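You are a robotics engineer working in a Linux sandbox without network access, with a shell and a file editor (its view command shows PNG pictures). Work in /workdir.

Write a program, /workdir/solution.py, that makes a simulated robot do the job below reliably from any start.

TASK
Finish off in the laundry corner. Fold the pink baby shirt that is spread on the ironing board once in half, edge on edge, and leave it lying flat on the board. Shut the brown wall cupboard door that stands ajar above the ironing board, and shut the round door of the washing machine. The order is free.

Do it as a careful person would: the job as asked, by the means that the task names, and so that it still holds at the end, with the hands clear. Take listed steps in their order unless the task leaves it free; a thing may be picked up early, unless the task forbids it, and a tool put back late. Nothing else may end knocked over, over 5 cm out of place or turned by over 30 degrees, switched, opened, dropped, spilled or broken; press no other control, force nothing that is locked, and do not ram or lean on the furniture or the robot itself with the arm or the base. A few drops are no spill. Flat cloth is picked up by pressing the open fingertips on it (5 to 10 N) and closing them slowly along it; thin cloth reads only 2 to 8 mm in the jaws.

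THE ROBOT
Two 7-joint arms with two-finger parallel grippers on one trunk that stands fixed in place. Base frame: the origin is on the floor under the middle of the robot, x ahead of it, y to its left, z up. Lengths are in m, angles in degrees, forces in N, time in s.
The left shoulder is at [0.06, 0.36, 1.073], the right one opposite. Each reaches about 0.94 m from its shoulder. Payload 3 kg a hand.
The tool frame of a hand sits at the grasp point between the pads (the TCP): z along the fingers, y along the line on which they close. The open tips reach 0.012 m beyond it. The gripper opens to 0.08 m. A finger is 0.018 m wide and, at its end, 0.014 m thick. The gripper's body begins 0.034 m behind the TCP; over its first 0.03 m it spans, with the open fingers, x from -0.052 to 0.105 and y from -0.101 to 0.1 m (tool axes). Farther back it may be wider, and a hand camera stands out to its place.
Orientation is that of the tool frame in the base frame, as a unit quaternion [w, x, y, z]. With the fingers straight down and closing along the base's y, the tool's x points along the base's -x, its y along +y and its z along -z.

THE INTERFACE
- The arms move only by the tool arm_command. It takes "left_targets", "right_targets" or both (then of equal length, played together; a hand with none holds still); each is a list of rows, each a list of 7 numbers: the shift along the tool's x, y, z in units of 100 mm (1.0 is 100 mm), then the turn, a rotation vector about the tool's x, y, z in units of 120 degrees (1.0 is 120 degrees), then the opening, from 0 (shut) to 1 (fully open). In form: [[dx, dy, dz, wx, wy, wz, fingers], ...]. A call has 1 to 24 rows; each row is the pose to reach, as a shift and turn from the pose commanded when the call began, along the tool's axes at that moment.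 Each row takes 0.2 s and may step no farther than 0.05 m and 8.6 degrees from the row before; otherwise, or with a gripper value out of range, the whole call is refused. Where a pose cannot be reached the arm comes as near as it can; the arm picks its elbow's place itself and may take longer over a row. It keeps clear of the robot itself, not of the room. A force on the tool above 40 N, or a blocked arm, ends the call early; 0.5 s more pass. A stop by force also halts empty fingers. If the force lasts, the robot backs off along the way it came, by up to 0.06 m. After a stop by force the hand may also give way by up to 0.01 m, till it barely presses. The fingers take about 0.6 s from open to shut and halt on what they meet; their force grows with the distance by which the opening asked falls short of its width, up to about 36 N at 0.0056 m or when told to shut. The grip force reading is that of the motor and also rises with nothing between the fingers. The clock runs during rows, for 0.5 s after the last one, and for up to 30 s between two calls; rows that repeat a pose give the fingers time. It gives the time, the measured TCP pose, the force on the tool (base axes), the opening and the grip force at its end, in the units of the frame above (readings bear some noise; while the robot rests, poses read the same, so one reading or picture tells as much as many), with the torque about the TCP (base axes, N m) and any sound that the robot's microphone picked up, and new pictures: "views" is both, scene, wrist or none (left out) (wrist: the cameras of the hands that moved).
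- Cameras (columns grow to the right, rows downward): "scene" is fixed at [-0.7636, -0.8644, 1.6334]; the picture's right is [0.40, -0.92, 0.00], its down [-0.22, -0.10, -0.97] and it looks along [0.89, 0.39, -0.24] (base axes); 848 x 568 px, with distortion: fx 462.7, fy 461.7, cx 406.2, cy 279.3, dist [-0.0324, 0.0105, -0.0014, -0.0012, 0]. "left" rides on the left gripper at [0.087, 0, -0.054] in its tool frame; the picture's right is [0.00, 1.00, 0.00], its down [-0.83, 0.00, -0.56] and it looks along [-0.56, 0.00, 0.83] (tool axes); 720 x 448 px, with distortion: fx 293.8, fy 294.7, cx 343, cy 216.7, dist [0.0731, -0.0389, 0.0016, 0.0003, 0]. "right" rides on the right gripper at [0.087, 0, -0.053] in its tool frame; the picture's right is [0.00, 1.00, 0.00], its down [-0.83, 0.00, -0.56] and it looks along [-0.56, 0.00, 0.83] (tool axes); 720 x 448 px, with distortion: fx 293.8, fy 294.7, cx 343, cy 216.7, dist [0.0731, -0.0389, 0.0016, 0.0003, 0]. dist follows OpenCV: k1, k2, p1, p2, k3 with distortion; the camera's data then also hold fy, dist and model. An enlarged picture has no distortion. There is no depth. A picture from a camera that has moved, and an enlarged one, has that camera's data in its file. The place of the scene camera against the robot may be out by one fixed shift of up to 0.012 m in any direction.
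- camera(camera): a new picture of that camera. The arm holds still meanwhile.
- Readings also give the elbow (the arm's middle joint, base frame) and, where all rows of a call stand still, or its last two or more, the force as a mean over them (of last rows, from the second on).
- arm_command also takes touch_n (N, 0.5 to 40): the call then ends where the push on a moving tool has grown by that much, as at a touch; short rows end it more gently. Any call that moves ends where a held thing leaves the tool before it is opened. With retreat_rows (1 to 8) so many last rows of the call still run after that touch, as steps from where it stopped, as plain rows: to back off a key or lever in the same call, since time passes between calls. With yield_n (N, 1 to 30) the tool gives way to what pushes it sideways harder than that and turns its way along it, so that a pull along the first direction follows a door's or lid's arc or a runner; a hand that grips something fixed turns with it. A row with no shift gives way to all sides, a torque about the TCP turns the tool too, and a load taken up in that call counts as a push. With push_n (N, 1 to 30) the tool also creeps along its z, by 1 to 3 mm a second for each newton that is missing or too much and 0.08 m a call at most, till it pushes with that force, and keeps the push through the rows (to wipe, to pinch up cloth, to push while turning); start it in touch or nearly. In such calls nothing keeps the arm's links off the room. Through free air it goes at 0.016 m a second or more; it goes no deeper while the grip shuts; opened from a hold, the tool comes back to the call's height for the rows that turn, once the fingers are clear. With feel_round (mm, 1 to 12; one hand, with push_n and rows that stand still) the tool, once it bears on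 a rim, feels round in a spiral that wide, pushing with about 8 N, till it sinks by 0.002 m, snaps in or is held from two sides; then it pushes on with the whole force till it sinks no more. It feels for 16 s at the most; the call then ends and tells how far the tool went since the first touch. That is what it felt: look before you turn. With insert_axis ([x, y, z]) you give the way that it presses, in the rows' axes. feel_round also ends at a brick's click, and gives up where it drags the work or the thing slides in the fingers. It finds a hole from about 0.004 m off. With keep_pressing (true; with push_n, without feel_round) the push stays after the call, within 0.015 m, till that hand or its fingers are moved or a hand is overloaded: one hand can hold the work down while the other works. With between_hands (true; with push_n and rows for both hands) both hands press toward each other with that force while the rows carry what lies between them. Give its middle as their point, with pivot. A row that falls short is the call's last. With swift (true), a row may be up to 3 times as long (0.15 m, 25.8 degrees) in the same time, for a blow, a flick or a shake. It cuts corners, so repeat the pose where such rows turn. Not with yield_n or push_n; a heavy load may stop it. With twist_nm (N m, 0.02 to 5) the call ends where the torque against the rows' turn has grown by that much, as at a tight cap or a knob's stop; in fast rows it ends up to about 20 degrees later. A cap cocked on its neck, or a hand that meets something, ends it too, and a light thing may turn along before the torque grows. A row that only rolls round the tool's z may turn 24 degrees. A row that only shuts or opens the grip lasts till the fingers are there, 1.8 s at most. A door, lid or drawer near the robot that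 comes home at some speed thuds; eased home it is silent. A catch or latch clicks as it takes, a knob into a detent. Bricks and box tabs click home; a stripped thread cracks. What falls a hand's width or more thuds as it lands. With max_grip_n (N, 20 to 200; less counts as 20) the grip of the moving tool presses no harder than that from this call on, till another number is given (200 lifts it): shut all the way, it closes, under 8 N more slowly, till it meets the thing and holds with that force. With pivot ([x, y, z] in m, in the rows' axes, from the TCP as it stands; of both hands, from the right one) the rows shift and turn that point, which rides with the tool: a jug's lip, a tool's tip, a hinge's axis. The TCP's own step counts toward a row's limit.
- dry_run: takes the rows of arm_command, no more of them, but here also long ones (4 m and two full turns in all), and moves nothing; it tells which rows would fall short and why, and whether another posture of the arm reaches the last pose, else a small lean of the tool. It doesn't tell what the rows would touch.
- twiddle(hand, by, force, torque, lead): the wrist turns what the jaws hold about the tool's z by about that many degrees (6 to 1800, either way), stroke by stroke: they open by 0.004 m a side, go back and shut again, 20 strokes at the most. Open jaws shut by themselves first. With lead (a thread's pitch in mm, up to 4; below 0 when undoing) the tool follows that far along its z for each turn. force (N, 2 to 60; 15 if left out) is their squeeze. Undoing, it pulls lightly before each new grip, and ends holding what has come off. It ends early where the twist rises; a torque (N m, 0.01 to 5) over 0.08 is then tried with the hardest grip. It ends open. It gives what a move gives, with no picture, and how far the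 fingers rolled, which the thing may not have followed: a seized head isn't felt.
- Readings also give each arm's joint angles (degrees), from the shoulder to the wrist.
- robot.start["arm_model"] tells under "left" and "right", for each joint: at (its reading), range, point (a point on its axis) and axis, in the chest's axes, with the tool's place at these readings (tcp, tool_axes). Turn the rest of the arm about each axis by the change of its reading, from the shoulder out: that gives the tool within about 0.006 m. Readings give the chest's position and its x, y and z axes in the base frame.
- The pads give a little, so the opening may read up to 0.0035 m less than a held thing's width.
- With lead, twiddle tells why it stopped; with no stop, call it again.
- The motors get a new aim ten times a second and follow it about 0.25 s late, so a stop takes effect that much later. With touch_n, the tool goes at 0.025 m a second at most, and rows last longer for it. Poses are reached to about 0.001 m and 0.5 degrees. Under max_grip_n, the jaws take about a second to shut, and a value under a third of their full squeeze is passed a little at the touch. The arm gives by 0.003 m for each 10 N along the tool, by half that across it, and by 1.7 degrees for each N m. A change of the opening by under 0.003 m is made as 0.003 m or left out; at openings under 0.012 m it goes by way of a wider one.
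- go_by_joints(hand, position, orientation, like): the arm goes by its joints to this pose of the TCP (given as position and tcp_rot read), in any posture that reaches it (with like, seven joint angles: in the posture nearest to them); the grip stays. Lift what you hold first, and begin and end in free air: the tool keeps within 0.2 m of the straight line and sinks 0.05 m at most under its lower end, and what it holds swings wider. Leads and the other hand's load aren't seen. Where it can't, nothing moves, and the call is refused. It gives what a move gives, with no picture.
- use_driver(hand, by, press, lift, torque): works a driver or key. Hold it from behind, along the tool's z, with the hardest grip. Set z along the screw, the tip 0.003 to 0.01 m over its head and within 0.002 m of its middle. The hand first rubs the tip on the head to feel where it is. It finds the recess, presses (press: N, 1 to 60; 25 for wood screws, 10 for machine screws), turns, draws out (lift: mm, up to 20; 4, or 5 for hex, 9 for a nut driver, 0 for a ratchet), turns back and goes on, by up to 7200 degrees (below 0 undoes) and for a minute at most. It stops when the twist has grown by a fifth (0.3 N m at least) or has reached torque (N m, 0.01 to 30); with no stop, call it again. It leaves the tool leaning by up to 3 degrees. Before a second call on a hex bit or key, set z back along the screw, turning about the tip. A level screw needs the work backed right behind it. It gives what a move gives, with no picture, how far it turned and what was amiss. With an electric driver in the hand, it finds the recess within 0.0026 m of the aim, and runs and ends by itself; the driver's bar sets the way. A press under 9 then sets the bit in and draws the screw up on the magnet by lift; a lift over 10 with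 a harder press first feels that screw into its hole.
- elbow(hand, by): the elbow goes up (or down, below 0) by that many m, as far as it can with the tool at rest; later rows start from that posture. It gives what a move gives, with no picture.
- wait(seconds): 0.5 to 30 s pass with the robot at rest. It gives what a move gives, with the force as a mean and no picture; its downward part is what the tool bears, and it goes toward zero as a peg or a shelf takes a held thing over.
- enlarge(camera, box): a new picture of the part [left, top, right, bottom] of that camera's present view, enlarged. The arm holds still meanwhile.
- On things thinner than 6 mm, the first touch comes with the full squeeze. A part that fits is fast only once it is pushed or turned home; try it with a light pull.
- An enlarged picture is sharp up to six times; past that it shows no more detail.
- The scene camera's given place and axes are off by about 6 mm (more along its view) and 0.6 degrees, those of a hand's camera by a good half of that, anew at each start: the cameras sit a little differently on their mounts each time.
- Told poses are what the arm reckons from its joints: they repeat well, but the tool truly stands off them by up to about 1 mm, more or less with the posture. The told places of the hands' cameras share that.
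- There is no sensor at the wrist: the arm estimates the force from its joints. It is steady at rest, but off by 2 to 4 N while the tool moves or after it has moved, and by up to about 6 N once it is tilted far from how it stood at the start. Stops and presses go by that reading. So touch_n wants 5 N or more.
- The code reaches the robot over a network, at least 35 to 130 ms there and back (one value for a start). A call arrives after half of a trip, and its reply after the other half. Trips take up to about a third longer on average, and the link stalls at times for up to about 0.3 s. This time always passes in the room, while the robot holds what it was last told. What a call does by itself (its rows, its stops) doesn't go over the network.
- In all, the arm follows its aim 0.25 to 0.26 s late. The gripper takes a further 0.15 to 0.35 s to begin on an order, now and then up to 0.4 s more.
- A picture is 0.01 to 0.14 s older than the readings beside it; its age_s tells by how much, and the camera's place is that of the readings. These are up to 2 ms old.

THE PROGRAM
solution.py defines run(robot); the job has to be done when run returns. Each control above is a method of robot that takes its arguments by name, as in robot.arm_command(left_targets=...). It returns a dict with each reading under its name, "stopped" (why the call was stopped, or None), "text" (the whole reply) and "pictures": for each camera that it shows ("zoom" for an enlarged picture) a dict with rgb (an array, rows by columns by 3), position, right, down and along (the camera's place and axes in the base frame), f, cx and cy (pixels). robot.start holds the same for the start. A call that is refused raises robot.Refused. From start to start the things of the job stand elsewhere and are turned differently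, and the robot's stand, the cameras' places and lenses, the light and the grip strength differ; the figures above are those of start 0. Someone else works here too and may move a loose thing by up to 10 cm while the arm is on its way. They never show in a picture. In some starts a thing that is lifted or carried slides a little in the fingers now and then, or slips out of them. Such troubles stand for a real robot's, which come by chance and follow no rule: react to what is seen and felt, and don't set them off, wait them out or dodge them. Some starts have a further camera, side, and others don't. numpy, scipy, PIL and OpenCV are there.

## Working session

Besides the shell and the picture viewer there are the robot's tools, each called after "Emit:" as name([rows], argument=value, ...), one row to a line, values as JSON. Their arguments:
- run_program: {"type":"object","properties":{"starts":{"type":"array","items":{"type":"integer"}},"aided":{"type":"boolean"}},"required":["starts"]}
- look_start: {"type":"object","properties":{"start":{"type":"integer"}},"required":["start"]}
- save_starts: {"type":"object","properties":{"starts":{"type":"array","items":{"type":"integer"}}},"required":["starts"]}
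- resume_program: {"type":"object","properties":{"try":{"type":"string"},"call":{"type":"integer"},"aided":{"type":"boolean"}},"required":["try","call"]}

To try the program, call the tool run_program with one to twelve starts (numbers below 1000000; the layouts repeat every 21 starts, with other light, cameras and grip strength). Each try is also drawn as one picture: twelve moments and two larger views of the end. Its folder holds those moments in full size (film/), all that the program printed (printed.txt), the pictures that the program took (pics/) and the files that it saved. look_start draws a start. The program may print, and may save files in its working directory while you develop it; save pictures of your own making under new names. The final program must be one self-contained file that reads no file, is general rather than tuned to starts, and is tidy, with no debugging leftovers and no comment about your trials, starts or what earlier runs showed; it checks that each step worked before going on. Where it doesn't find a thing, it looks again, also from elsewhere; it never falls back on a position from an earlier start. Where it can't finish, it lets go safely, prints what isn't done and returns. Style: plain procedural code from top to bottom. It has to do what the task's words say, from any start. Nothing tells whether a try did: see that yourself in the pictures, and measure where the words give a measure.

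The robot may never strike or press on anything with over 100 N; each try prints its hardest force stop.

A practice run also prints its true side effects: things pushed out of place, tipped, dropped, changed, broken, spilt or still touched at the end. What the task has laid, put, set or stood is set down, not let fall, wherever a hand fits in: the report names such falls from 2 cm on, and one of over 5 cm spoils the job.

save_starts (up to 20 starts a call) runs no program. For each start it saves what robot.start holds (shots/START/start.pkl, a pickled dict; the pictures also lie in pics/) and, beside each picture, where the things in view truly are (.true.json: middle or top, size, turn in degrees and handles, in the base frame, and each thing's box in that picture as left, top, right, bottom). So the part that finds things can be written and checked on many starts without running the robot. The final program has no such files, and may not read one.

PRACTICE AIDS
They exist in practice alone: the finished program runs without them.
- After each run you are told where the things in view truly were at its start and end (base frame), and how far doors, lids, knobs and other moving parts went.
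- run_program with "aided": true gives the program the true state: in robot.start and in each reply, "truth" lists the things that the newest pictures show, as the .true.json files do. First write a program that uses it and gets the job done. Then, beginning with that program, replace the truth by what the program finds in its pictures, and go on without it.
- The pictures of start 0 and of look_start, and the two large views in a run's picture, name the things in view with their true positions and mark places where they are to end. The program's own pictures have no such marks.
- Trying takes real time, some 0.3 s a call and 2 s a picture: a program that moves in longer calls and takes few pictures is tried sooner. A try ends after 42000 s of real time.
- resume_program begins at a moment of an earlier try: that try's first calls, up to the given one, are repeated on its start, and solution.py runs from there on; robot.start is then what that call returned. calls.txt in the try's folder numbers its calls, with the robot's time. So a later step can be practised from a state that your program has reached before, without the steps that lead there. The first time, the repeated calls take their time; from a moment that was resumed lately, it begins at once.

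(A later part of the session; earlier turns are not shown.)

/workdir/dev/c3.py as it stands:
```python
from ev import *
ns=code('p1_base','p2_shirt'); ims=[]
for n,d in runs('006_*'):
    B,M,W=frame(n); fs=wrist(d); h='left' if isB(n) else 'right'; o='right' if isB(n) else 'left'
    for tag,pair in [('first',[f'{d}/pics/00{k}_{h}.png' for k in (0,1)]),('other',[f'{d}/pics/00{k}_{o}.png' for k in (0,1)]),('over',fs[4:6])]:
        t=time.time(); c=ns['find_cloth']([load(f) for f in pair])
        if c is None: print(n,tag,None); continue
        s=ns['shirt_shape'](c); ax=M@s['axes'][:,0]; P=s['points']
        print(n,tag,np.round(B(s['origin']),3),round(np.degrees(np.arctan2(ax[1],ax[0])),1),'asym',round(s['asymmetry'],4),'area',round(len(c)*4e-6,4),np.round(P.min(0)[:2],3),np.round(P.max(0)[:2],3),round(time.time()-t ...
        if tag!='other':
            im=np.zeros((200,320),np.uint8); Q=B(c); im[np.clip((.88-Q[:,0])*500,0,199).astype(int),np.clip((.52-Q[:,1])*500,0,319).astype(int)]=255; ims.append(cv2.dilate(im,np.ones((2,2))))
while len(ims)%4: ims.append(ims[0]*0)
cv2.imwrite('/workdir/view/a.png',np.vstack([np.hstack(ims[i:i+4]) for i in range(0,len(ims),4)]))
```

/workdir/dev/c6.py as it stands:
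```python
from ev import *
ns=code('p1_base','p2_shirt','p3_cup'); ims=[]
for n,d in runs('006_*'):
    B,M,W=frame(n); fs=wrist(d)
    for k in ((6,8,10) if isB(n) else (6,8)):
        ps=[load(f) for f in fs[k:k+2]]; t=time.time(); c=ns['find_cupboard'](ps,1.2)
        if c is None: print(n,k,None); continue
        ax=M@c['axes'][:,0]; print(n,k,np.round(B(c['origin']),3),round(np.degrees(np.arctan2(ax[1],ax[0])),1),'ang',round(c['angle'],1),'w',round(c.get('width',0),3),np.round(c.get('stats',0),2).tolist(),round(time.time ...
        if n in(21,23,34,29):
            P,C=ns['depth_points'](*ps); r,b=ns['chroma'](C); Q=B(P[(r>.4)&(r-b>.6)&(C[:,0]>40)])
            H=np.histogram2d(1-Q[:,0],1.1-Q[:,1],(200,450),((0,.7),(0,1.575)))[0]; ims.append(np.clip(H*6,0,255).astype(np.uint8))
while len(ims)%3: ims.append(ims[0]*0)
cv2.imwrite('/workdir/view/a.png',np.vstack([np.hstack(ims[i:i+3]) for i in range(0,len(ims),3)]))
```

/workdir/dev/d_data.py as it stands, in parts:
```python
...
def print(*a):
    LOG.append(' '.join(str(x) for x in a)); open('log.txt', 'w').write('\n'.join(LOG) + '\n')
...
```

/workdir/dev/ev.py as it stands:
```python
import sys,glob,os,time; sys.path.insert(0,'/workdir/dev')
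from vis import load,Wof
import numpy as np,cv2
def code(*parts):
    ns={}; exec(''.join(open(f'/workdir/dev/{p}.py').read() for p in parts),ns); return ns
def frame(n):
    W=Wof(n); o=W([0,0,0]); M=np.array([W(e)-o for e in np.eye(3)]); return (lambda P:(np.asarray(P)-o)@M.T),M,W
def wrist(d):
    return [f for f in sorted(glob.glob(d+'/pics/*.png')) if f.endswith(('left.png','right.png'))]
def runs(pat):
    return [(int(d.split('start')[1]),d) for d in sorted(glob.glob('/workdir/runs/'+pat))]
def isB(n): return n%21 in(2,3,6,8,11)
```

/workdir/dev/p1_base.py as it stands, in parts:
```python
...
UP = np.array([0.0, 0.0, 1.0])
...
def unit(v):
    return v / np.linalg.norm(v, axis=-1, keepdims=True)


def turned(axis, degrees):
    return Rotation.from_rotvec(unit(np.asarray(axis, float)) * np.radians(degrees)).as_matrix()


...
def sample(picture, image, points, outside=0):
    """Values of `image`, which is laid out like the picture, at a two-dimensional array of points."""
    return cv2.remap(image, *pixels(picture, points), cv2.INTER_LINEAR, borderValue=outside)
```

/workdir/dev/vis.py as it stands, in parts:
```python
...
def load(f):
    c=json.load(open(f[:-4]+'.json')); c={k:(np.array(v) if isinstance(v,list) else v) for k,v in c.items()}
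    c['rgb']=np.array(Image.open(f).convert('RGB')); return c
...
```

```bash
cd /workdir/dev; cat > p4_wash.py <<'E'

# ---------------------------------------------------------------- finding the washing machine

def ring_frame(ring):
    """Centre and axes (x into the machine) of an upright circle: x, y, z, heading, radius."""
    return ring[:3], turned(UP, np.degrees(ring[3]))


def ring_score(pictures, band, filled):
    """A measure for upright circles: how much of each is darker inside than outside; if `filled`, far inside too."""
    lights = [cv2.GaussianBlur(np.log(picture['rgb'].mean(2, dtype=np.float32) + 10), (0, 0), 0.6 + 60 * band)
              for picture in pictures]
    for picture, light in zip(pictures, lights):
        light[int(picture['cy'] + 0.26 * picture['fy']):] = np.nan  # the fingers show there
    around = np.linspace(0, 2 * np.pi, 32, endpoint=False)[:, None]

    def score(rings):
        centres, radii = rings[:, None, :3], rings[:, 4, None, None]
        inward = np.column_stack([np.cos(rings[:, 3]), np.sin(rings[:, 3]), np.zeros(len(rings))])
        spokes = np.cos(around) * np.cross(UP, inward)[:, None] + np.sin(around) * UP
        circles = [centres + spokes * r for r in (radii + band, radii - band, radii / 2)[:2 + filled]]
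        total = 0
        for picture, light in zip(pictures, lights):
            outer, *inner = [sample(picture, light, circle, np.nan) for circle in circles]
            frontal = np.sum(inward * unit(rings[:, :3] - picture['position']), 1)
            darker = np.nan_to_num(np.tanh((outer - np.max(inner, axis=0)) / 0.3))
            total += darker.mean(1) * np.clip((frontal - 0.1) / 0.15, 0, 1)
        return total / len(pictures)
    return lambda rings: np.concatenate([score(part) for part in np.array_split(rings, len(rings) // 5000 + 1)])


def best_ring(pictures, guesses, bands, filled):
    """Takes the best guess of each neighbourhood, improves these in ever finer steps and gives the winner's score."""
    random = np.random.default_rng(0)
    guesses = guesses[np.argsort(-ring_score(pictures, bands[0], filled)(guesses))]
    firsts = np.unique(np.round(guesses[:, :4] / (0.08, 0.08, 0.08, 0.5)), axis=0, return_index=True)[1]
    rings = guesses[np.sort(firsts)[:300]]
    for band in bands:
        score = ring_score(pictures, band, filled)
        for spread in band * np.array([0.8, 0.6, 0.4, 0.3]):
            tries = rings[:, None] + random.normal(size=(len(rings), 20 + 1000 // len(rings), 5)) * spread * (1, 1, 1, 6, 0)
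            eye = pictures[-1]['position']
            farther = 1 + 2 * spread * random.normal(size=(*tries.shape[:2], 1))  # a picture hardly tells size from distance
            tries[..., :3] = eye + (tries[..., :3] - eye) * farther
            tries[..., 4] = np.clip(tries[..., 4] * farther[..., 0] + spread / 2 * random.normal(size=tries.shape[:2]), 0.13, 0.2)
            tries[:, 0] = rings
            scores = score(tries.reshape(-1, 5)).reshape(len(rings), -1)
            order = np.argsort(-scores.max(1))[:len(rings) * 2 // 3 + 1]
            rings = tries[order, scores.argmax(1)[order]]
    return rings[0], scores.max()


def find_drum(pictures):
    """The machine's dark round opening, wherever it shows in the pictures."""
    picture = pictures[-1]
    across, down, far, heading = np.random.default_rng(0).uniform((-1, -0.7, 0.5, -1.3), (1, 0.25, 1.3, 1.3), (300000, 4)).T
    rays = unit(picture['along'] + np.outer(across, picture['right']) + np.outer(down, picture['down']))
    heading += np.arctan2(rays[:, 1], rays[:, 0])
    rings = np.column_stack([picture['position'] + far[:, None] * rays, heading, np.full(len(rays), 0.16)])
    return best_ring(pictures, rings[(rings[:, 2] > 0.3) & (rings[:, 2] < 0.65)], (0.03, 0.018, 0.01), True)


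def find_hatch(pictures, drum):
    """The dark gasket of the round door, hinged at either side of the drum."""
    side, angle, reach, out, radius = np.random.default_rng(0).uniform(
        (-1, 0, 0.03, 0, -0.01), (1, 2.2, 0.13, 0.07, 0.03), (60000, 5)).T
    side, reach = np.sign(side), drum[4] + reach
    x, y = -reach * np.sin(angle) - out * np.cos(angle), side * (reach * (1 - np.cos(angle)) + out * np.sin(angle))
    centre, axes = ring_frame(drum)
    centres = centre + np.outer(x, axes[:, 0]) + np.outer(y, axes[:, 1])
    return best_ring(pictures, np.column_stack([centres, drum[3] - side * angle, drum[4] + radius]), (0.009, 0.006, 0.004), False)

E
cat > c7.py <<'E'
from ev import *
ns=code('p1_base','p2_shirt','p4_wash')
def show(tag,r,s):
    ax=M@[np.cos(r[3]),np.sin(r[3]),0]
    return f"| {tag} {s:.2f} {' '.join(f'{v:.3f}' for v in B(r[:3]))} {np.degrees(np.arctan2(ax[1],ax[0])):.0f} {r[4]:.3f} " if s>.5 or tag in('drum','door') else f'| {tag} {s:.2f} '
for n,d in runs('006_*')[:int(sys.argv[1])]:
    B,M,W=frame(n); fs=wrist(d); k=12 if isB(n) else 10; line=f'{n} '; best=(0,None)
    for tag,pair in [('L0',fs[0:3:2]),('R0',fs[1:4:2]),('outL',fs[k:k+2]),('outR',fs[k+2:k+4])]:
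        t=time.time(); r,s=ns['find_drum']([load(f) for f in pair]); line+=show(tag,r,s)
        if s>best[0] and best[0]<.6: best=(s,r)
    print(line,round(time.time()-t,1)); t=time.time()
    ps=[load(f) for f in fs[-4:]]
    g=best[1]+np.random.default_rng(0).normal(size=(5000,5))*(.03,.03,.03,.1,.01)
    r,s=ns['best_ring'](ps,g,(.015,.008,.005),True); r2,s2=ns['find_hatch'](ps,r)
    print('     ',show('drum',r,s),show('door',r2,s2),round(time.time()-t,1))
E
python3 c7.py 12
```

```text
21 | L0 0.74 0.424 1.044 0.451 0 0.171 | R0 0.48 | outL 0.53 0.600 1.142 0.254 -15 0.130 | outR 0.21  1.6
      | drum 0.41 0.430 1.040 0.441 -1 0.171  | door 0.54 0.421 1.037 0.447 2 0.168  1.2
23 | L0 0.30 | R0 0.26 | outL 0.79 0.362 0.998 0.568 -0 0.140 | outR 0.52 1.025 -0.873 0.408 12 0.130  1.6
      | drum 0.24 0.429 1.003 0.468 -6 0.137  | door 0.50 0.439 1.004 0.464 -12 0.138  1.1
24 | L0 0.30 | R0 0.27 | outL 0.74 0.395 1.012 0.493 1 0.158 | outR 0.51 0.342 -1.045 0.472 3 0.130  1.6
      | drum 0.23 0.434 1.036 0.431 -1 0.174  | door 0.60 0.437 1.039 0.427 -1 0.173  1.1
27 | L0 0.29 | R0 0.28 | outL 0.73 0.363 0.994 0.569 -0 0.139 | outR 0.51 1.087 -0.874 0.340 15 0.130  1.5
      | drum 0.22 0.385 1.007 0.497 -5 0.146  | door 0.45 0.216 1.072 0.487 -29 0.156  1.1
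29 | L0 0.48 | R0 0.26 | outL 0.79 0.407 1.026 0.477 -0 0.160 | outR 0.48  1.6
      | drum 0.24 0.427 1.005 0.468 -5 0.133  | door 0.51 0.266 1.085 0.441 -28 0.171  1.3
31 | L0 0.76 0.422 1.045 0.450 -0 0.169 | R0 0.38 | outL 0.47 | outR 0.19  2.6
      | drum 0.41 0.426 1.043 0.443 -2 0.169  | door 0.54 0.423 1.042 0.444 -1 0.167  1.7
32 | L0 0.44 | R0 0.27 | outL 0.75 0.369 1.002 0.549 0 0.144 | outR 0.53 1.066 -0.867 0.351 8 0.130  2.4
      | drum 0.22 0.389 1.016 0.484 -2 0.153  | door 0.60 0.426 1.041 0.442 -1 0.168  1.7
34 | L0 0.73 0.431 1.040 0.439 -0 0.171 | R0 0.39 | outL 0.49 | outR 0.18  2.4
      | drum 0.34 0.431 1.035 0.440 -0 0.170  | door 0.51 0.267 1.078 0.436 -29 0.175  1.6
36 | L0 0.75 0.402 1.032 0.490 -0 0.163 | R0 0.37 | outL 0.49 | outR 0.20  2.4
      | drum 0.41 0.432 1.038 0.436 -1 0.172  | door 0.54 0.429 1.037 0.438 -1 0.170  1.7
40 | L0 0.75 0.409 1.037 0.467 -0 0.166 | R0 0.36 | outL 0.49 | outR 0.19  2.4
      | drum 0.37 0.434 1.036 0.429 -0 0.172  | door 0.51 0.264 1.081 0.433 -30 0.174  1.6
49 | L0 0.75 0.430 1.031 0.457 0 0.166 | R0 0.39 | outL 0.44 | outR 0.17  2.5
      | drum 0.29 0.432 1.032 0.443 2 0.169  | door 0.52 0.269 1.074 0.436 -29 0.175  1.7
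58 | L0 0.74 0.434 1.040 0.448 -0 0.170 | R0 0.43 | outL 0.50 0.621 1.115 0.250 -27 0.130 | outR 0.23  2.5
      | drum 0.31 0.537 1.038 0.386 -10 0.155  | door 0.35 0.540 1.040 0.385 -10 0.155  1.6
```

```bash
cd /workdir/dev; cat > p4_wash.py <<'E'

# ---------------------------------------------------------------- finding the washing machine

def ring_score(pictures, band, filled):
    """A measure for upright circles: how much of each is darker inside than outside; if `filled`, far inside too."""
    lights = [cv2.GaussianBlur(np.log(picture['rgb'].mean(2, dtype=np.float32) + 10), (0, 0), 0.6 + 60 * band)
              for picture in pictures]
    for picture, light in zip(pictures, lights):
        light[int(picture['cy'] + 0.26 * picture['fy']):] = np.nan  # the fingers show there
    around = np.linspace(0, 2 * np.pi, 32, endpoint=False)[:, None]

    def score(centres, headings, radii):
        inward = np.column_stack([np.cos(headings), np.sin(headings), 0 * headings])
        spokes = np.cos(around) * np.cross(UP, inward)[:, None] + np.sin(around) * UP
        circles = [centres[:, None] + spokes * r[:, None, None] for r in (radii + band, radii - band, radii / 2)]
        total = 0
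        for picture, light in zip(pictures, lights):
            outer, *inner = [sample(picture, light, circle, np.nan) for circle in circles[:2 + filled]]
            darker = np.nan_to_num(np.tanh((outer - np.max(inner, axis=0)) / 0.3)).mean(1)
            frontal = np.sum(inward * unit(centres - picture['position']), 1)
            total += (np.maximum(darker, 0) * np.clip((frontal - 0.1) / 0.15, 0, 1)) ** 2
        return np.sqrt(total / 2) * (radii > 0.13) * (radii < 0.21)
    return score


def fit_ring(pictures, circles, limits, bands, filled, count):
    """The best parameters for `circles`, and their score. `limits` has each one's least, most and step per metre."""
    random = np.random.default_rng(0)
    low, high, scale = np.transpose(limits)
    best = random.uniform(low, high, (count, len(low)))
    score = ring_score(pictures, bands[0], filled)
    best = best[np.argsort(-np.concatenate([score(*circles(part)) for part in np.split(best, count // 5000)]))]
    unlike = np.unique(np.round(best / (3 * bands[0] * scale)), axis=0, return_index=True)[1]
    best = best[np.sort(unlike)[:300]]
    for band in bands:
        score = ring_score(pictures, band, filled)
        for spread in (0.8, 0.6, 0.4, 0.3):
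            scatter = random.normal(size=(len(best), 20 + 1000 // len(best), len(low))) * spread * band * scale
            scatter[:, 0] = 0
            tries = np.clip(best[:, None] + scatter, low, high)
            scores = score(*circles(tries.reshape(-1, len(low)))).reshape(len(best), -1)
            order = np.argsort(-scores.max(1))[:len(best) * 2 // 3 + 1]
            best = tries[order, scores.argmax(1)[order]]
    return best[0], scores.max()


def find_drum(pictures, hint=None):
    """The machine's dark round opening, anywhere in the first picture or near a hint from the same picture."""
    if not pictures:
        return None
    view = pictures[0]

    def circles(values):
        across, down, far, slant, size = values.T
        rays = unit(view['along'] + np.outer(across, view['right']) + np.outer(down, view['down']))
        return view['position'] + far[:, None] * rays, np.arctan2(rays[:, 1], rays[:, 0]) + slant, size * far

    limits = np.array([(-1, 1, 1.2), (-0.7, 0.25, 1.2), (0.55, 1.3, 8), (-1.3, 1.3, 6), (0.12, 0.3, 0.6)])
    if hint:
        limits[:, :2] = hint['values'][:, None] + np.outer((0.02, 0.02, 0.25, 0.12, 0.015), (-1, 1))
        values, score = fit_ring(pictures, circles, limits, (0.01, 0.005, 0.003), True, 10000)
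    else:
        values, score = fit_ring(pictures, circles, limits, (0.03, 0.018, 0.01), True, 400000)
    centre, heading, radius = (value[0] for value in circles(values[None]))
    return {'centre': centre, 'heading': heading, 'radius': radius, 'values': values, 'score': score} if score > 0.02 else None


def find_hatch(pictures, drum):
    """The round door, by its dark gasket. It hangs at either side of the drum and is a little before it when shut."""
    axes = turned(UP, np.degrees(drum['heading']))

    def circles(values):
        swing, reach, out, radius = values.T
        side, cos, sin = np.where(swing < 0, -1, 1), np.cos(swing), np.sin(swing)
        x, y = -out * cos - side * reach * sin, -out * sin + side * reach * (cos - 1)
        return drum['centre'] + np.outer(x, axes[:, 0]) + np.outer(y, axes[:, 1]), drum['heading'] + swing, radius

    limits = [(-2.2, 2.2, 3), (drum['radius'] + 0.02, drum['radius'] + 0.13, 3), (0.025, 0.08, 1),
              (drum['radius'] - 0.02, drum['radius'] + 0.02, 0.6)]
    (swing, reach, out, radius), score = fit_ring(pictures, circles, limits, (0.009, 0.005, 0.003), False, 50000)
    side = -1 if swing < 0 else 1
    return {'origin': drum['centre'] - side * reach * axes[:, 1], 'axes': axes, 'side': side, 'score': score,
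            'angle': np.degrees(abs(swing)), 'middle': np.array([-out, side * reach, 0]), 'radius': radius} if score > 0.02 else None

E
cat > c7.py <<'E'
from ev import *
ns=code('p1_base','p2_shirt','p4_wash')
def show(tag,d):
    ax=M@[np.cos(d['heading']),np.sin(d['heading']),0]; s=d['score']
    return f"| {tag} {s:.2f} {' '.join(f'{v:.3f}' for v in B(d['centre']))} {np.degrees(np.arctan2(ax[1],ax[0])):.0f} {d['radius']:.3f} " if s>.6 else f'| {tag} {s:.2f} '
def door(h):
    R=ns['turned'](ns['UP'],h['side']*h['angle']); r=h['radius']+.021
    spot=h['axes']@(h['middle']+[-.008,h['side']*r*.707,r*.707])
    return f"| door {h['score']:.2f} ang {h['angle']:.1f} mid {np.round(h['middle'][:2],3)} r {h['radius']:.3f} spot {np.round(B(h['origin']+R@spot),3)} {np.round(B(h['origin']+spot),3)}"
if __name__=='__main__':
  for n,d in runs('006_*')[:int(sys.argv[1])]:
    B,M,W=frame(n); fs=wrist(d); k=12 if isB(n) else 10; line=f'{n} '; hint=None
    for tag,pair in [('L0',fs[0:3:2][::-1]),('R0',fs[1:4:2][::-1]),('outL',fs[k:k+2]),('outR',fs[k+2:k+4])]:
        t=time.time(); p=[load(f) for f in pair]; r=ns['find_drum'](p); line+=show(tag,r)
        if r['score']>.62 and hint is None: hint=r; first=p
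    print(line,round(time.time()-t,1)); t=time.time()
    if not hint: continue
    ps=first+[load(f) for f in fs[-4:]]
    r=ns['find_drum'](ps,hint); h=ns['find_hatch'](ps,r)
    print('     ',show('drum',r),door(h),round(time.time()-t,1))
E
python3 c7.py 12
```

```text
21 | L0 0.74 0.429 1.047 0.437 -0 0.172 | R0 0.48 | outL 0.44 | outR 0.22  5.1
      | drum 0.79 0.427 1.042 0.443 0 0.170  | door 0.62 ang 26.9 mid [-0.025 -0.3  ] r 0.169 spot [0.202 0.969 0.577] [0.394 0.908 0.577] 2.2
23 | L0 0.39 | R0 0.29 | outL 0.79 0.357 0.994 0.578 -0 0.138 | outR 0.49  5.1
      | drum 0.89 0.425 1.038 0.450 -0 0.168  | door 0.69 ang 27.2 mid [-0.026 -0.298] r 0.169 spot [0.197 0.968 0.584] [0.39  0.904 0.584] 2.4
24 | L0 0.32 | R0 0.29 | outL 0.74 0.407 1.020 0.469 1 0.163 | outR 0.51  6.2
      | drum 0.83 0.418 1.031 0.449 -1 0.168  | door 0.62 ang 26.7 mid [-0.034 -0.298] r 0.167 spot [0.186 0.966 0.581] [0.375 0.899 0.581] 2.5
27 | L0 0.39 | R0 0.31 | outL 0.73 0.377 1.002 0.544 -0 0.145 | outR 0.49  5.7
      | drum 0.79 0.435 1.039 0.437 -1 0.169  | door 0.63 ang 26.3 mid [-0.025 -0.299] r 0.170 spot [0.212 0.966 0.572] [0.4   0.905 0.572] 1.4
29 | L0 0.37 | R0 0.27 | outL 0.79 0.408 1.027 0.477 -1 0.162 | outR 0.47  5.7
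      | drum 0.88 0.426 1.042 0.440 -1 0.170  | door 0.73 ang 27.1 mid [-0.025 -0.295] r 0.171 spot [0.2   0.971 0.576] [0.392 0.907 0.576] 2.4
31 | L0 0.75 0.423 1.044 0.449 0 0.169 | R0 0.37 | outL 0.42 | outR 0.20  6.2
      | drum 0.80 0.425 1.043 0.443 -0 0.168  | door 0.61 ang 26.7 mid [-0.025 -0.295] r 0.168 spot [0.203 0.97  0.576] [0.392 0.909 0.576] 2.5
32 | L0 0.50 | R0 0.29 | outL 0.75 0.367 1.002 0.556 -1 0.144 | outR 0.50  6.0
      | drum 0.81 0.426 1.039 0.443 0 0.168  | door 0.81 ang 28.0 mid [-0.025 -0.293] r 0.170 spot [0.196 0.968 0.578] [0.393 0.903 0.578] 2.3
34 | L0 0.73 0.424 1.037 0.455 0 0.167 | R0 0.40 | outL 0.43 | outR 0.20  5.5
      | drum 0.75 0.428 1.036 0.446 0 0.168  | door 0.55 ang 30.3 mid [-0.025 -0.281] r 0.174 spot [0.188 0.971 0.584] [0.395 0.898 0.584] 2.4
36 | L0 0.75 0.409 1.034 0.473 -0 0.167 | R0 0.38 | outL 0.48 | outR 0.23  5.8
      | drum 0.77 0.421 1.036 0.444 -0 0.169  | door 0.88 ang 29.5 mid [-0.025 -0.279] r 0.171 spot [0.188 0.971 0.58 ] [0.388 0.9   0.58 ] 2.7
40 | L0 0.75 0.413 1.038 0.458 -0 0.169 | R0 0.36 | outL 0.41 | outR 0.21  5.9
      | drum 0.74 0.421 1.039 0.439 0 0.170  | door 0.75 ang 28.6 mid [-0.025 -0.294] r 0.171 spot [0.187 0.969 0.575] [0.389 0.902 0.575] 2.4
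49 | L0 0.74 0.430 1.033 0.457 -0 0.167 | R0 0.39 | outL 0.41 | outR 0.21  6.3
      | drum 0.74 0.435 1.035 0.442 -0 0.170  | door 0.50 ang 37.6 mid [-0.025 -0.25 ] r 0.153 spot [0.181 1.01  0.565] [0.402 0.912 0.565] 2.6
58 | L0 0.74 0.440 1.041 0.435 -0 0.174 | R0 0.44 | outL 0.44 | outR 0.22  6.4
      | drum 0.80 0.434 1.037 0.449 -0 0.169  | door 0.51 ang 32.9 mid [-0.025 -0.246] r 0.188 spot [0.192 0.97  0.597] [0.4   0.889 0.597] 2.3
```

```bash
cd /workdir/dev
cat > c8.py <<'E'
from ev import *
ns=code('p1_base','p2_shirt','p4_wash'); ims=[]
for n in (21,49,58,27):
    d=f'/workdir/runs/006_start{n}'; B,M,W=frame(n); fs=wrist(d); c=load(fs[-4])
    a=np.linspace(0,6.28,40)[:,None]; im=cv2.resize(c['rgb'],None,fx=3,fy=3,interpolation=cv2.INTER_CUBIC)
    for cen,ang,r,col in [((.267,1.078,.442),-30,.174,(255,0,0)),((.428,1.038,.442),0,.169,(0,255,0))]:
        y=np.array([-np.sin(np.radians(ang)),np.cos(np.radians(ang)),0]); P=np.array([W(p) for p in cen+r*(np.cos(a)*y+np.sin(a)*[0,0,1])])
        u,v=ns['pixels'](c,P)
        for p in zip(u,v): cv2.circle(im,(int(p[0]*3+1),int(p[1]*3+1)),2,col,-1)
    u,v=ns['pixels'](c,W([.3,1.06,.47])); u,v=int(u*3),max(int(v*3),330); ims.append(im[v-330:v+330,u-420:u+420])
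cv2.imwrite('/workdir/view/a.png',np.vstack([np.hstack(ims[:2]),np.hstack(ims[2:])])[...,::-1])
E
python3 c8.py
```

```text
(no output)
```

View /workdir/view/a.png

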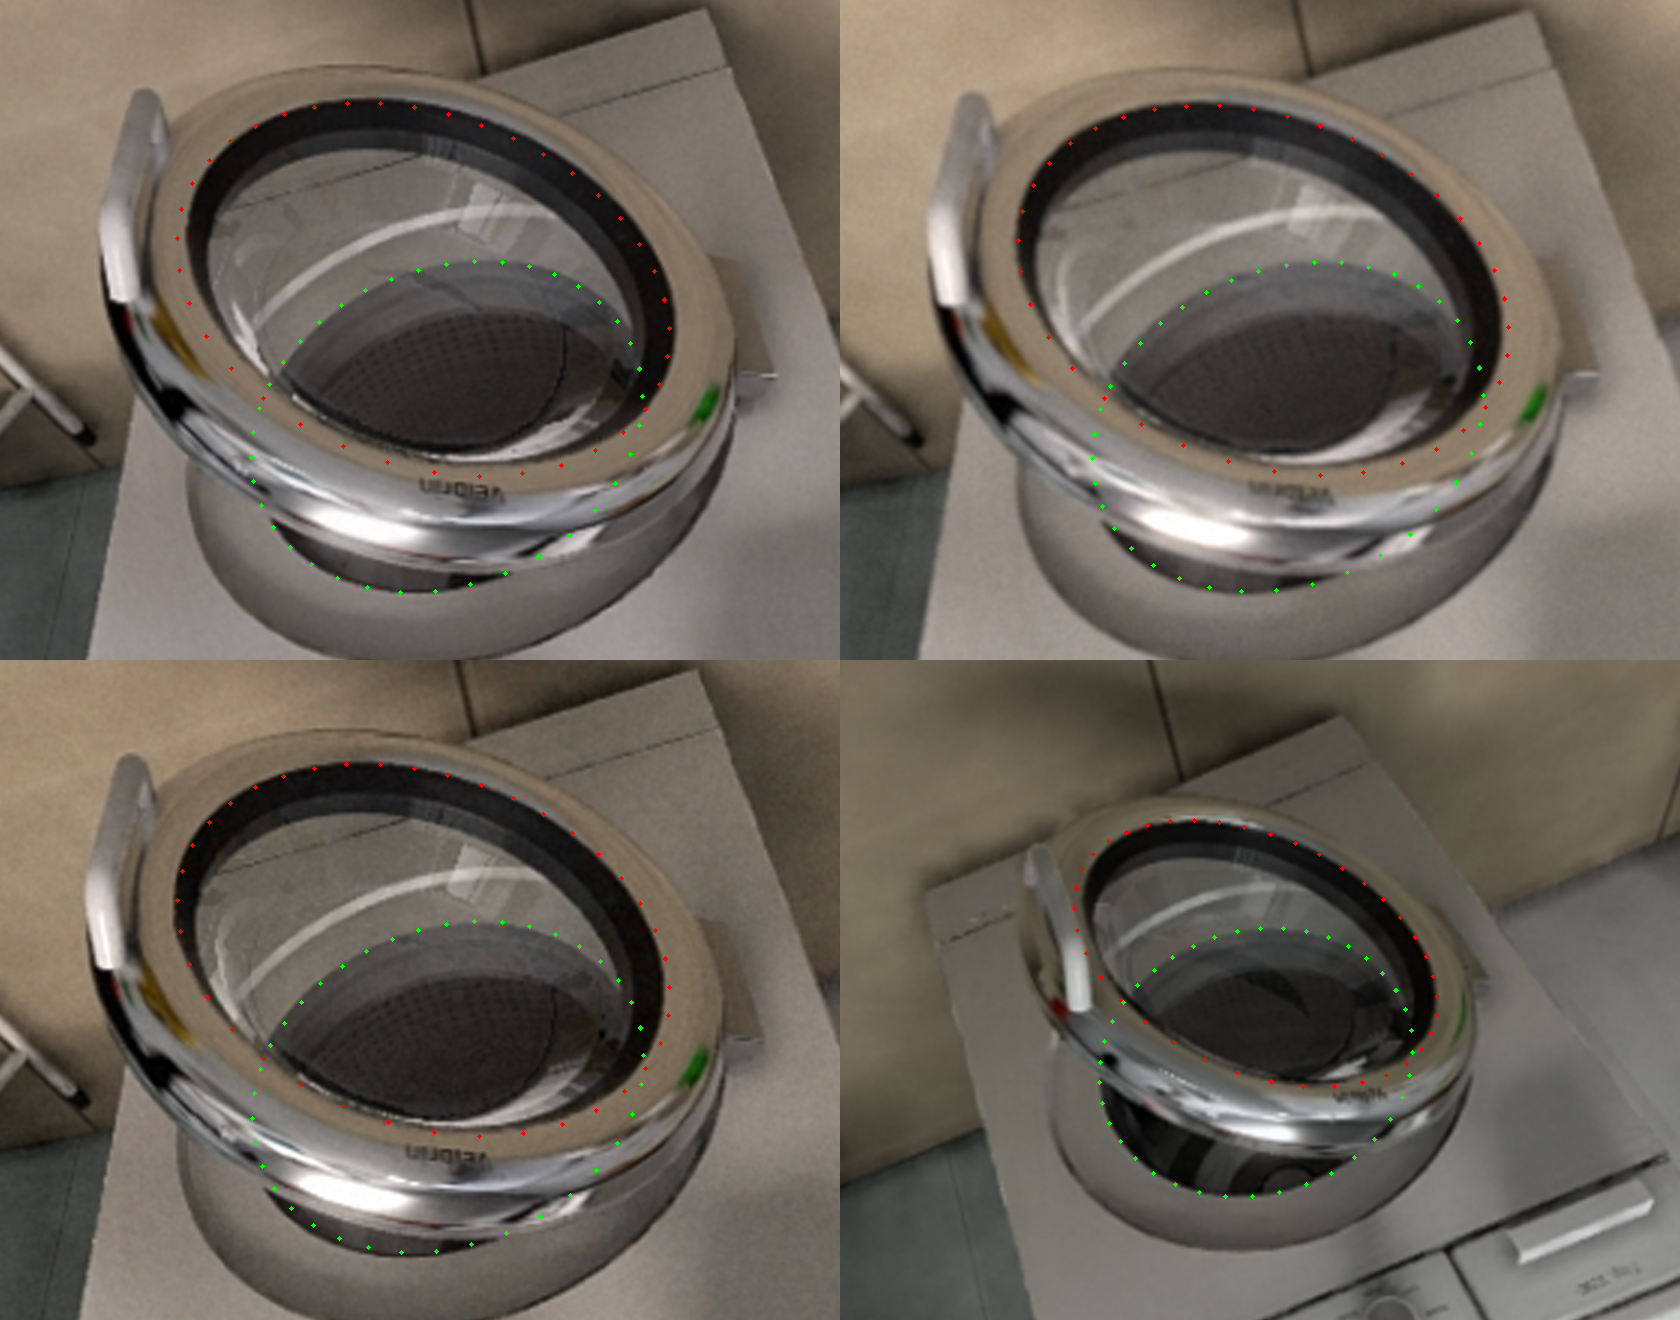

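```bash
cd /workdir/dev; python3 - <<'E'
s=open('p4_wash.py').read()
s=s.replace("swing, reach, out, radius = values.T","swing, reach, out, rise, radius = values.T")
s=s.replace("return drum['centre'] + np.outer(x, axes[:, 0]) + np.outer(y, axes[:, 1]), drum['heading'] + swing, radius","return drum['centre'] + np.column_stack([x, y, rise]) @ axes.T, drum['heading'] + swing, radius")
s=s.replace("(0.025, 0.08, 1),\n              (drum","(0.025, 0.08, 1),\n              (-0.015, 0.005, 1), (drum")
s=s.replace("(swing, reach, out, radius), score","(swing, reach, out, _, radius), score").replace("False, 50000)","False, 100000)")
open('p4_wash.py','w').write(s)
s=open('c7.py').read()
s=s.replace("for tag,pair in [('L0',fs[0:3:2][::-1]),('R0',fs[1:4:2][::-1]),('outL',fs[k:k+2]),('outR',fs[k+2:k+4])]:","for tag,pair in [('outL',fs[k:k+2]) if isB(n) else ('L0',fs[0:3:2][::-1])]:").replace("print(line,round(time.time()-t,1)); t=time.time()","t=time.time()").replace("print('     ',show","print(n,show")
open('c7.py','w').write(s)
E
python3 c7.py 12
```

```text
21 | drum 0.79 0.427 1.042 0.443 0 0.170  | door 0.62 ang 27.1 mid [-0.025 -0.3  ] r 0.168 spot [0.2   0.971 0.577] [0.394 0.908 0.577] 3.7
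23 | drum 0.89 0.425 1.038 0.450 -0 0.168  | door 0.89 ang 28.3 mid [-0.025 -0.268] r 0.175 spot [0.202 0.965 0.589] [0.391 0.899 0.589] 3.6
24 | drum 0.83 0.418 1.031 0.449 -1 0.168  | door 0.91 ang 28.8 mid [-0.025 -0.279] r 0.174 spot [0.188 0.963 0.586] [0.384 0.894 0.586] 3.8
27 | drum 0.79 0.435 1.039 0.437 -1 0.169  | door 0.86 ang 28.1 mid [-0.025 -0.26 ] r 0.176 spot [0.217 0.965 0.577] [0.4   0.9   0.577] 3.9
29 | drum 0.88 0.426 1.042 0.440 -1 0.170  | door 0.86 ang 28.7 mid [-0.025 -0.258] r 0.176 spot [0.206 0.97  0.579] [0.392 0.903 0.579] 3.6
31 | drum 0.80 0.425 1.043 0.443 -0 0.168  | door 0.60 ang 27.6 mid [-0.025 -0.29 ] r 0.173 spot [0.198 0.97  0.58 ] [0.392 0.906 0.58 ] 3.5
32 | drum 0.81 0.426 1.039 0.443 0 0.168  | door 0.88 ang 28.3 mid [-0.025 -0.277] r 0.173 spot [0.201 0.966 0.579] [0.393 0.902 0.579] 3.5
34 | drum 0.75 0.428 1.036 0.446 0 0.168  | door 0.56 ang 27.9 mid [-0.025 -0.285] r 0.178 spot [0.2   0.96  0.586] [0.395 0.896 0.586] 3.8
36 | drum 0.77 0.421 1.036 0.444 -0 0.169  | door 0.88 ang 29.6 mid [-0.025 -0.277] r 0.172 spot [0.188 0.971 0.58 ] [0.388 0.9   0.58 ] 3.9
40 | drum 0.74 0.421 1.039 0.439 0 0.170  | door 0.75 ang 28.9 mid [-0.025 -0.3  ] r 0.170 spot [0.183 0.972 0.574] [0.389 0.904 0.574] 4.0
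49 | drum 0.74 0.435 1.035 0.442 -0 0.170  | door 0.50 ang 37.8 mid [-0.025 -0.241] r 0.155 spot [0.185 1.008 0.567] [0.402 0.911 0.567] 3.9
58 | drum 0.80 0.434 1.037 0.449 -0 0.169  | door 0.51 ang 33.1 mid [-0.025 -0.243] r 0.189 spot [0.192 0.971 0.597] [0.4   0.889 0.597] 3.5
```

```bash
cd /workdir/dev; python3 - <<'E'
s=open('p4_wash.py').read()
a=s.index('def find_hatch')
s=s[:a]+'''def find_hatch(pictures, drum):
    """The round door, by its dark gasket. It is hinged at either side of the drum and a little before it."""
    axes = turned(UP, np.degrees(drum['heading']))
    reach = drum['radius'] + 0.07

    def circles(values):
        swing, out, aside, rise, radius = values.T
        arm = np.sign(swing) * reach
        offsets = np.column_stack([-out - arm * np.sin(swing), aside + arm * (np.cos(swing) - 1), rise])
        return drum['centre'] + offsets @ axes.T, drum['heading'] + swing, radius

    limits = [(-2.2, 2.2, 3), (0.025, 0.07, 1), (-0.02, 0.02, 1), (-0.015, 0.01, 1),
              (drum['radius'] - 0.01, drum['radius'] + 0.015, 0.6)]
    (swing, out, _, _, radius), score = fit_ring(pictures, circles, limits, (0.009, 0.005, 0.003), False, 60000)
    side = -1 if swing < 0 else 1
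    return {'origin': drum['centre'] - axes @ (out, side * reach, 0), 'axes': axes, 'side': side, 'score': score,
            'angle': np.degrees(abs(swing)), 'reach': reach, 'radius': radius} if score > 0.02 else None

'''
open('p4_wash.py','w').write(s)
s=open('c7.py').read()
s=s.replace("h['middle']+[-.008,h['side']*r*.707,r*.707]","np.array([-.008,h['side']*(h['reach']+r*.707),r*.707])").replace("mid {np.round(h['middle'][:2],3)}","hinge {np.round(B(h['origin']),3)}")
open('c7.py','w').write(s)
E
python3 c7.py 12
```

```text
21 | drum 0.79 0.427 1.042 0.443 0 0.170  | door 0.93 ang 29.8 hinge [0.377 1.282 0.443] r 0.169 spot [0.184 0.961 0.578] [0.37  0.907 0.578] 2.8
23 | drum 0.89 0.425 1.038 0.450 -0 0.168  | door 0.91 ang 28.6 hinge [0.376 1.276 0.45 ] r 0.171 spot [0.189 0.953 0.586] [0.366 0.902 0.586] 2.7
24 | drum 0.83 0.418 1.031 0.449 -1 0.168  | door 0.91 ang 28.8 hinge [0.378 1.27  0.449] r 0.173 spot [0.186 0.947 0.586] [0.366 0.894 0.586] 2.7
27 | drum 0.79 0.435 1.039 0.437 -1 0.169  | door 0.91 ang 28.6 hinge [0.381 1.279 0.437] r 0.170 spot [0.192 0.957 0.572] [0.369 0.905 0.572] 2.8
29 | drum 0.88 0.426 1.042 0.440 -1 0.170  | door 0.87 ang 28.9 hinge [0.378 1.283 0.44 ] r 0.171 spot [0.187 0.96  0.576] [0.367 0.907 0.576] 3.0
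31 | drum 0.80 0.425 1.043 0.443 -0 0.168  | door 0.87 ang 29.3 hinge [0.383 1.281 0.443] r 0.172 spot [0.192 0.959 0.579] [0.374 0.907 0.579] 2.9
32 | drum 0.81 0.426 1.039 0.443 0 0.168  | door 0.90 ang 29.1 hinge [0.377 1.277 0.443] r 0.170 spot [0.189 0.954 0.577] [0.37  0.904 0.577] 2.7
34 | drum 0.75 0.428 1.036 0.446 0 0.168  | door 0.88 ang 30.6 hinge [0.383 1.275 0.446] r 0.173 spot [0.186 0.954 0.583] [0.377 0.899 0.583] 2.8
36 | drum 0.77 0.421 1.036 0.444 -0 0.169  | door 0.89 ang 30.0 hinge [0.381 1.275 0.444] r 0.171 spot [0.185 0.956 0.58 ] [0.371 0.901 0.58 ] 2.7
40 | drum 0.74 0.421 1.039 0.439 0 0.170  | door 0.90 ang 30.0 hinge [0.383 1.278 0.439] r 0.175 spot [0.19  0.953 0.578] [0.378 0.9   0.578] 2.9
49 | drum 0.74 0.435 1.035 0.442 -0 0.170  | door 0.90 ang 30.2 hinge [0.386 1.275 0.442] r 0.173 spot [0.189 0.953 0.58 ] [0.378 0.898 0.58 ] 3.0
58 | drum 0.80 0.434 1.037 0.449 -0 0.169  | door 0.94 ang 29.6 hinge [0.383 1.276 0.449] r 0.173 spot [0.19  0.954 0.586] [0.374 0.9   0.586] 2.9
```

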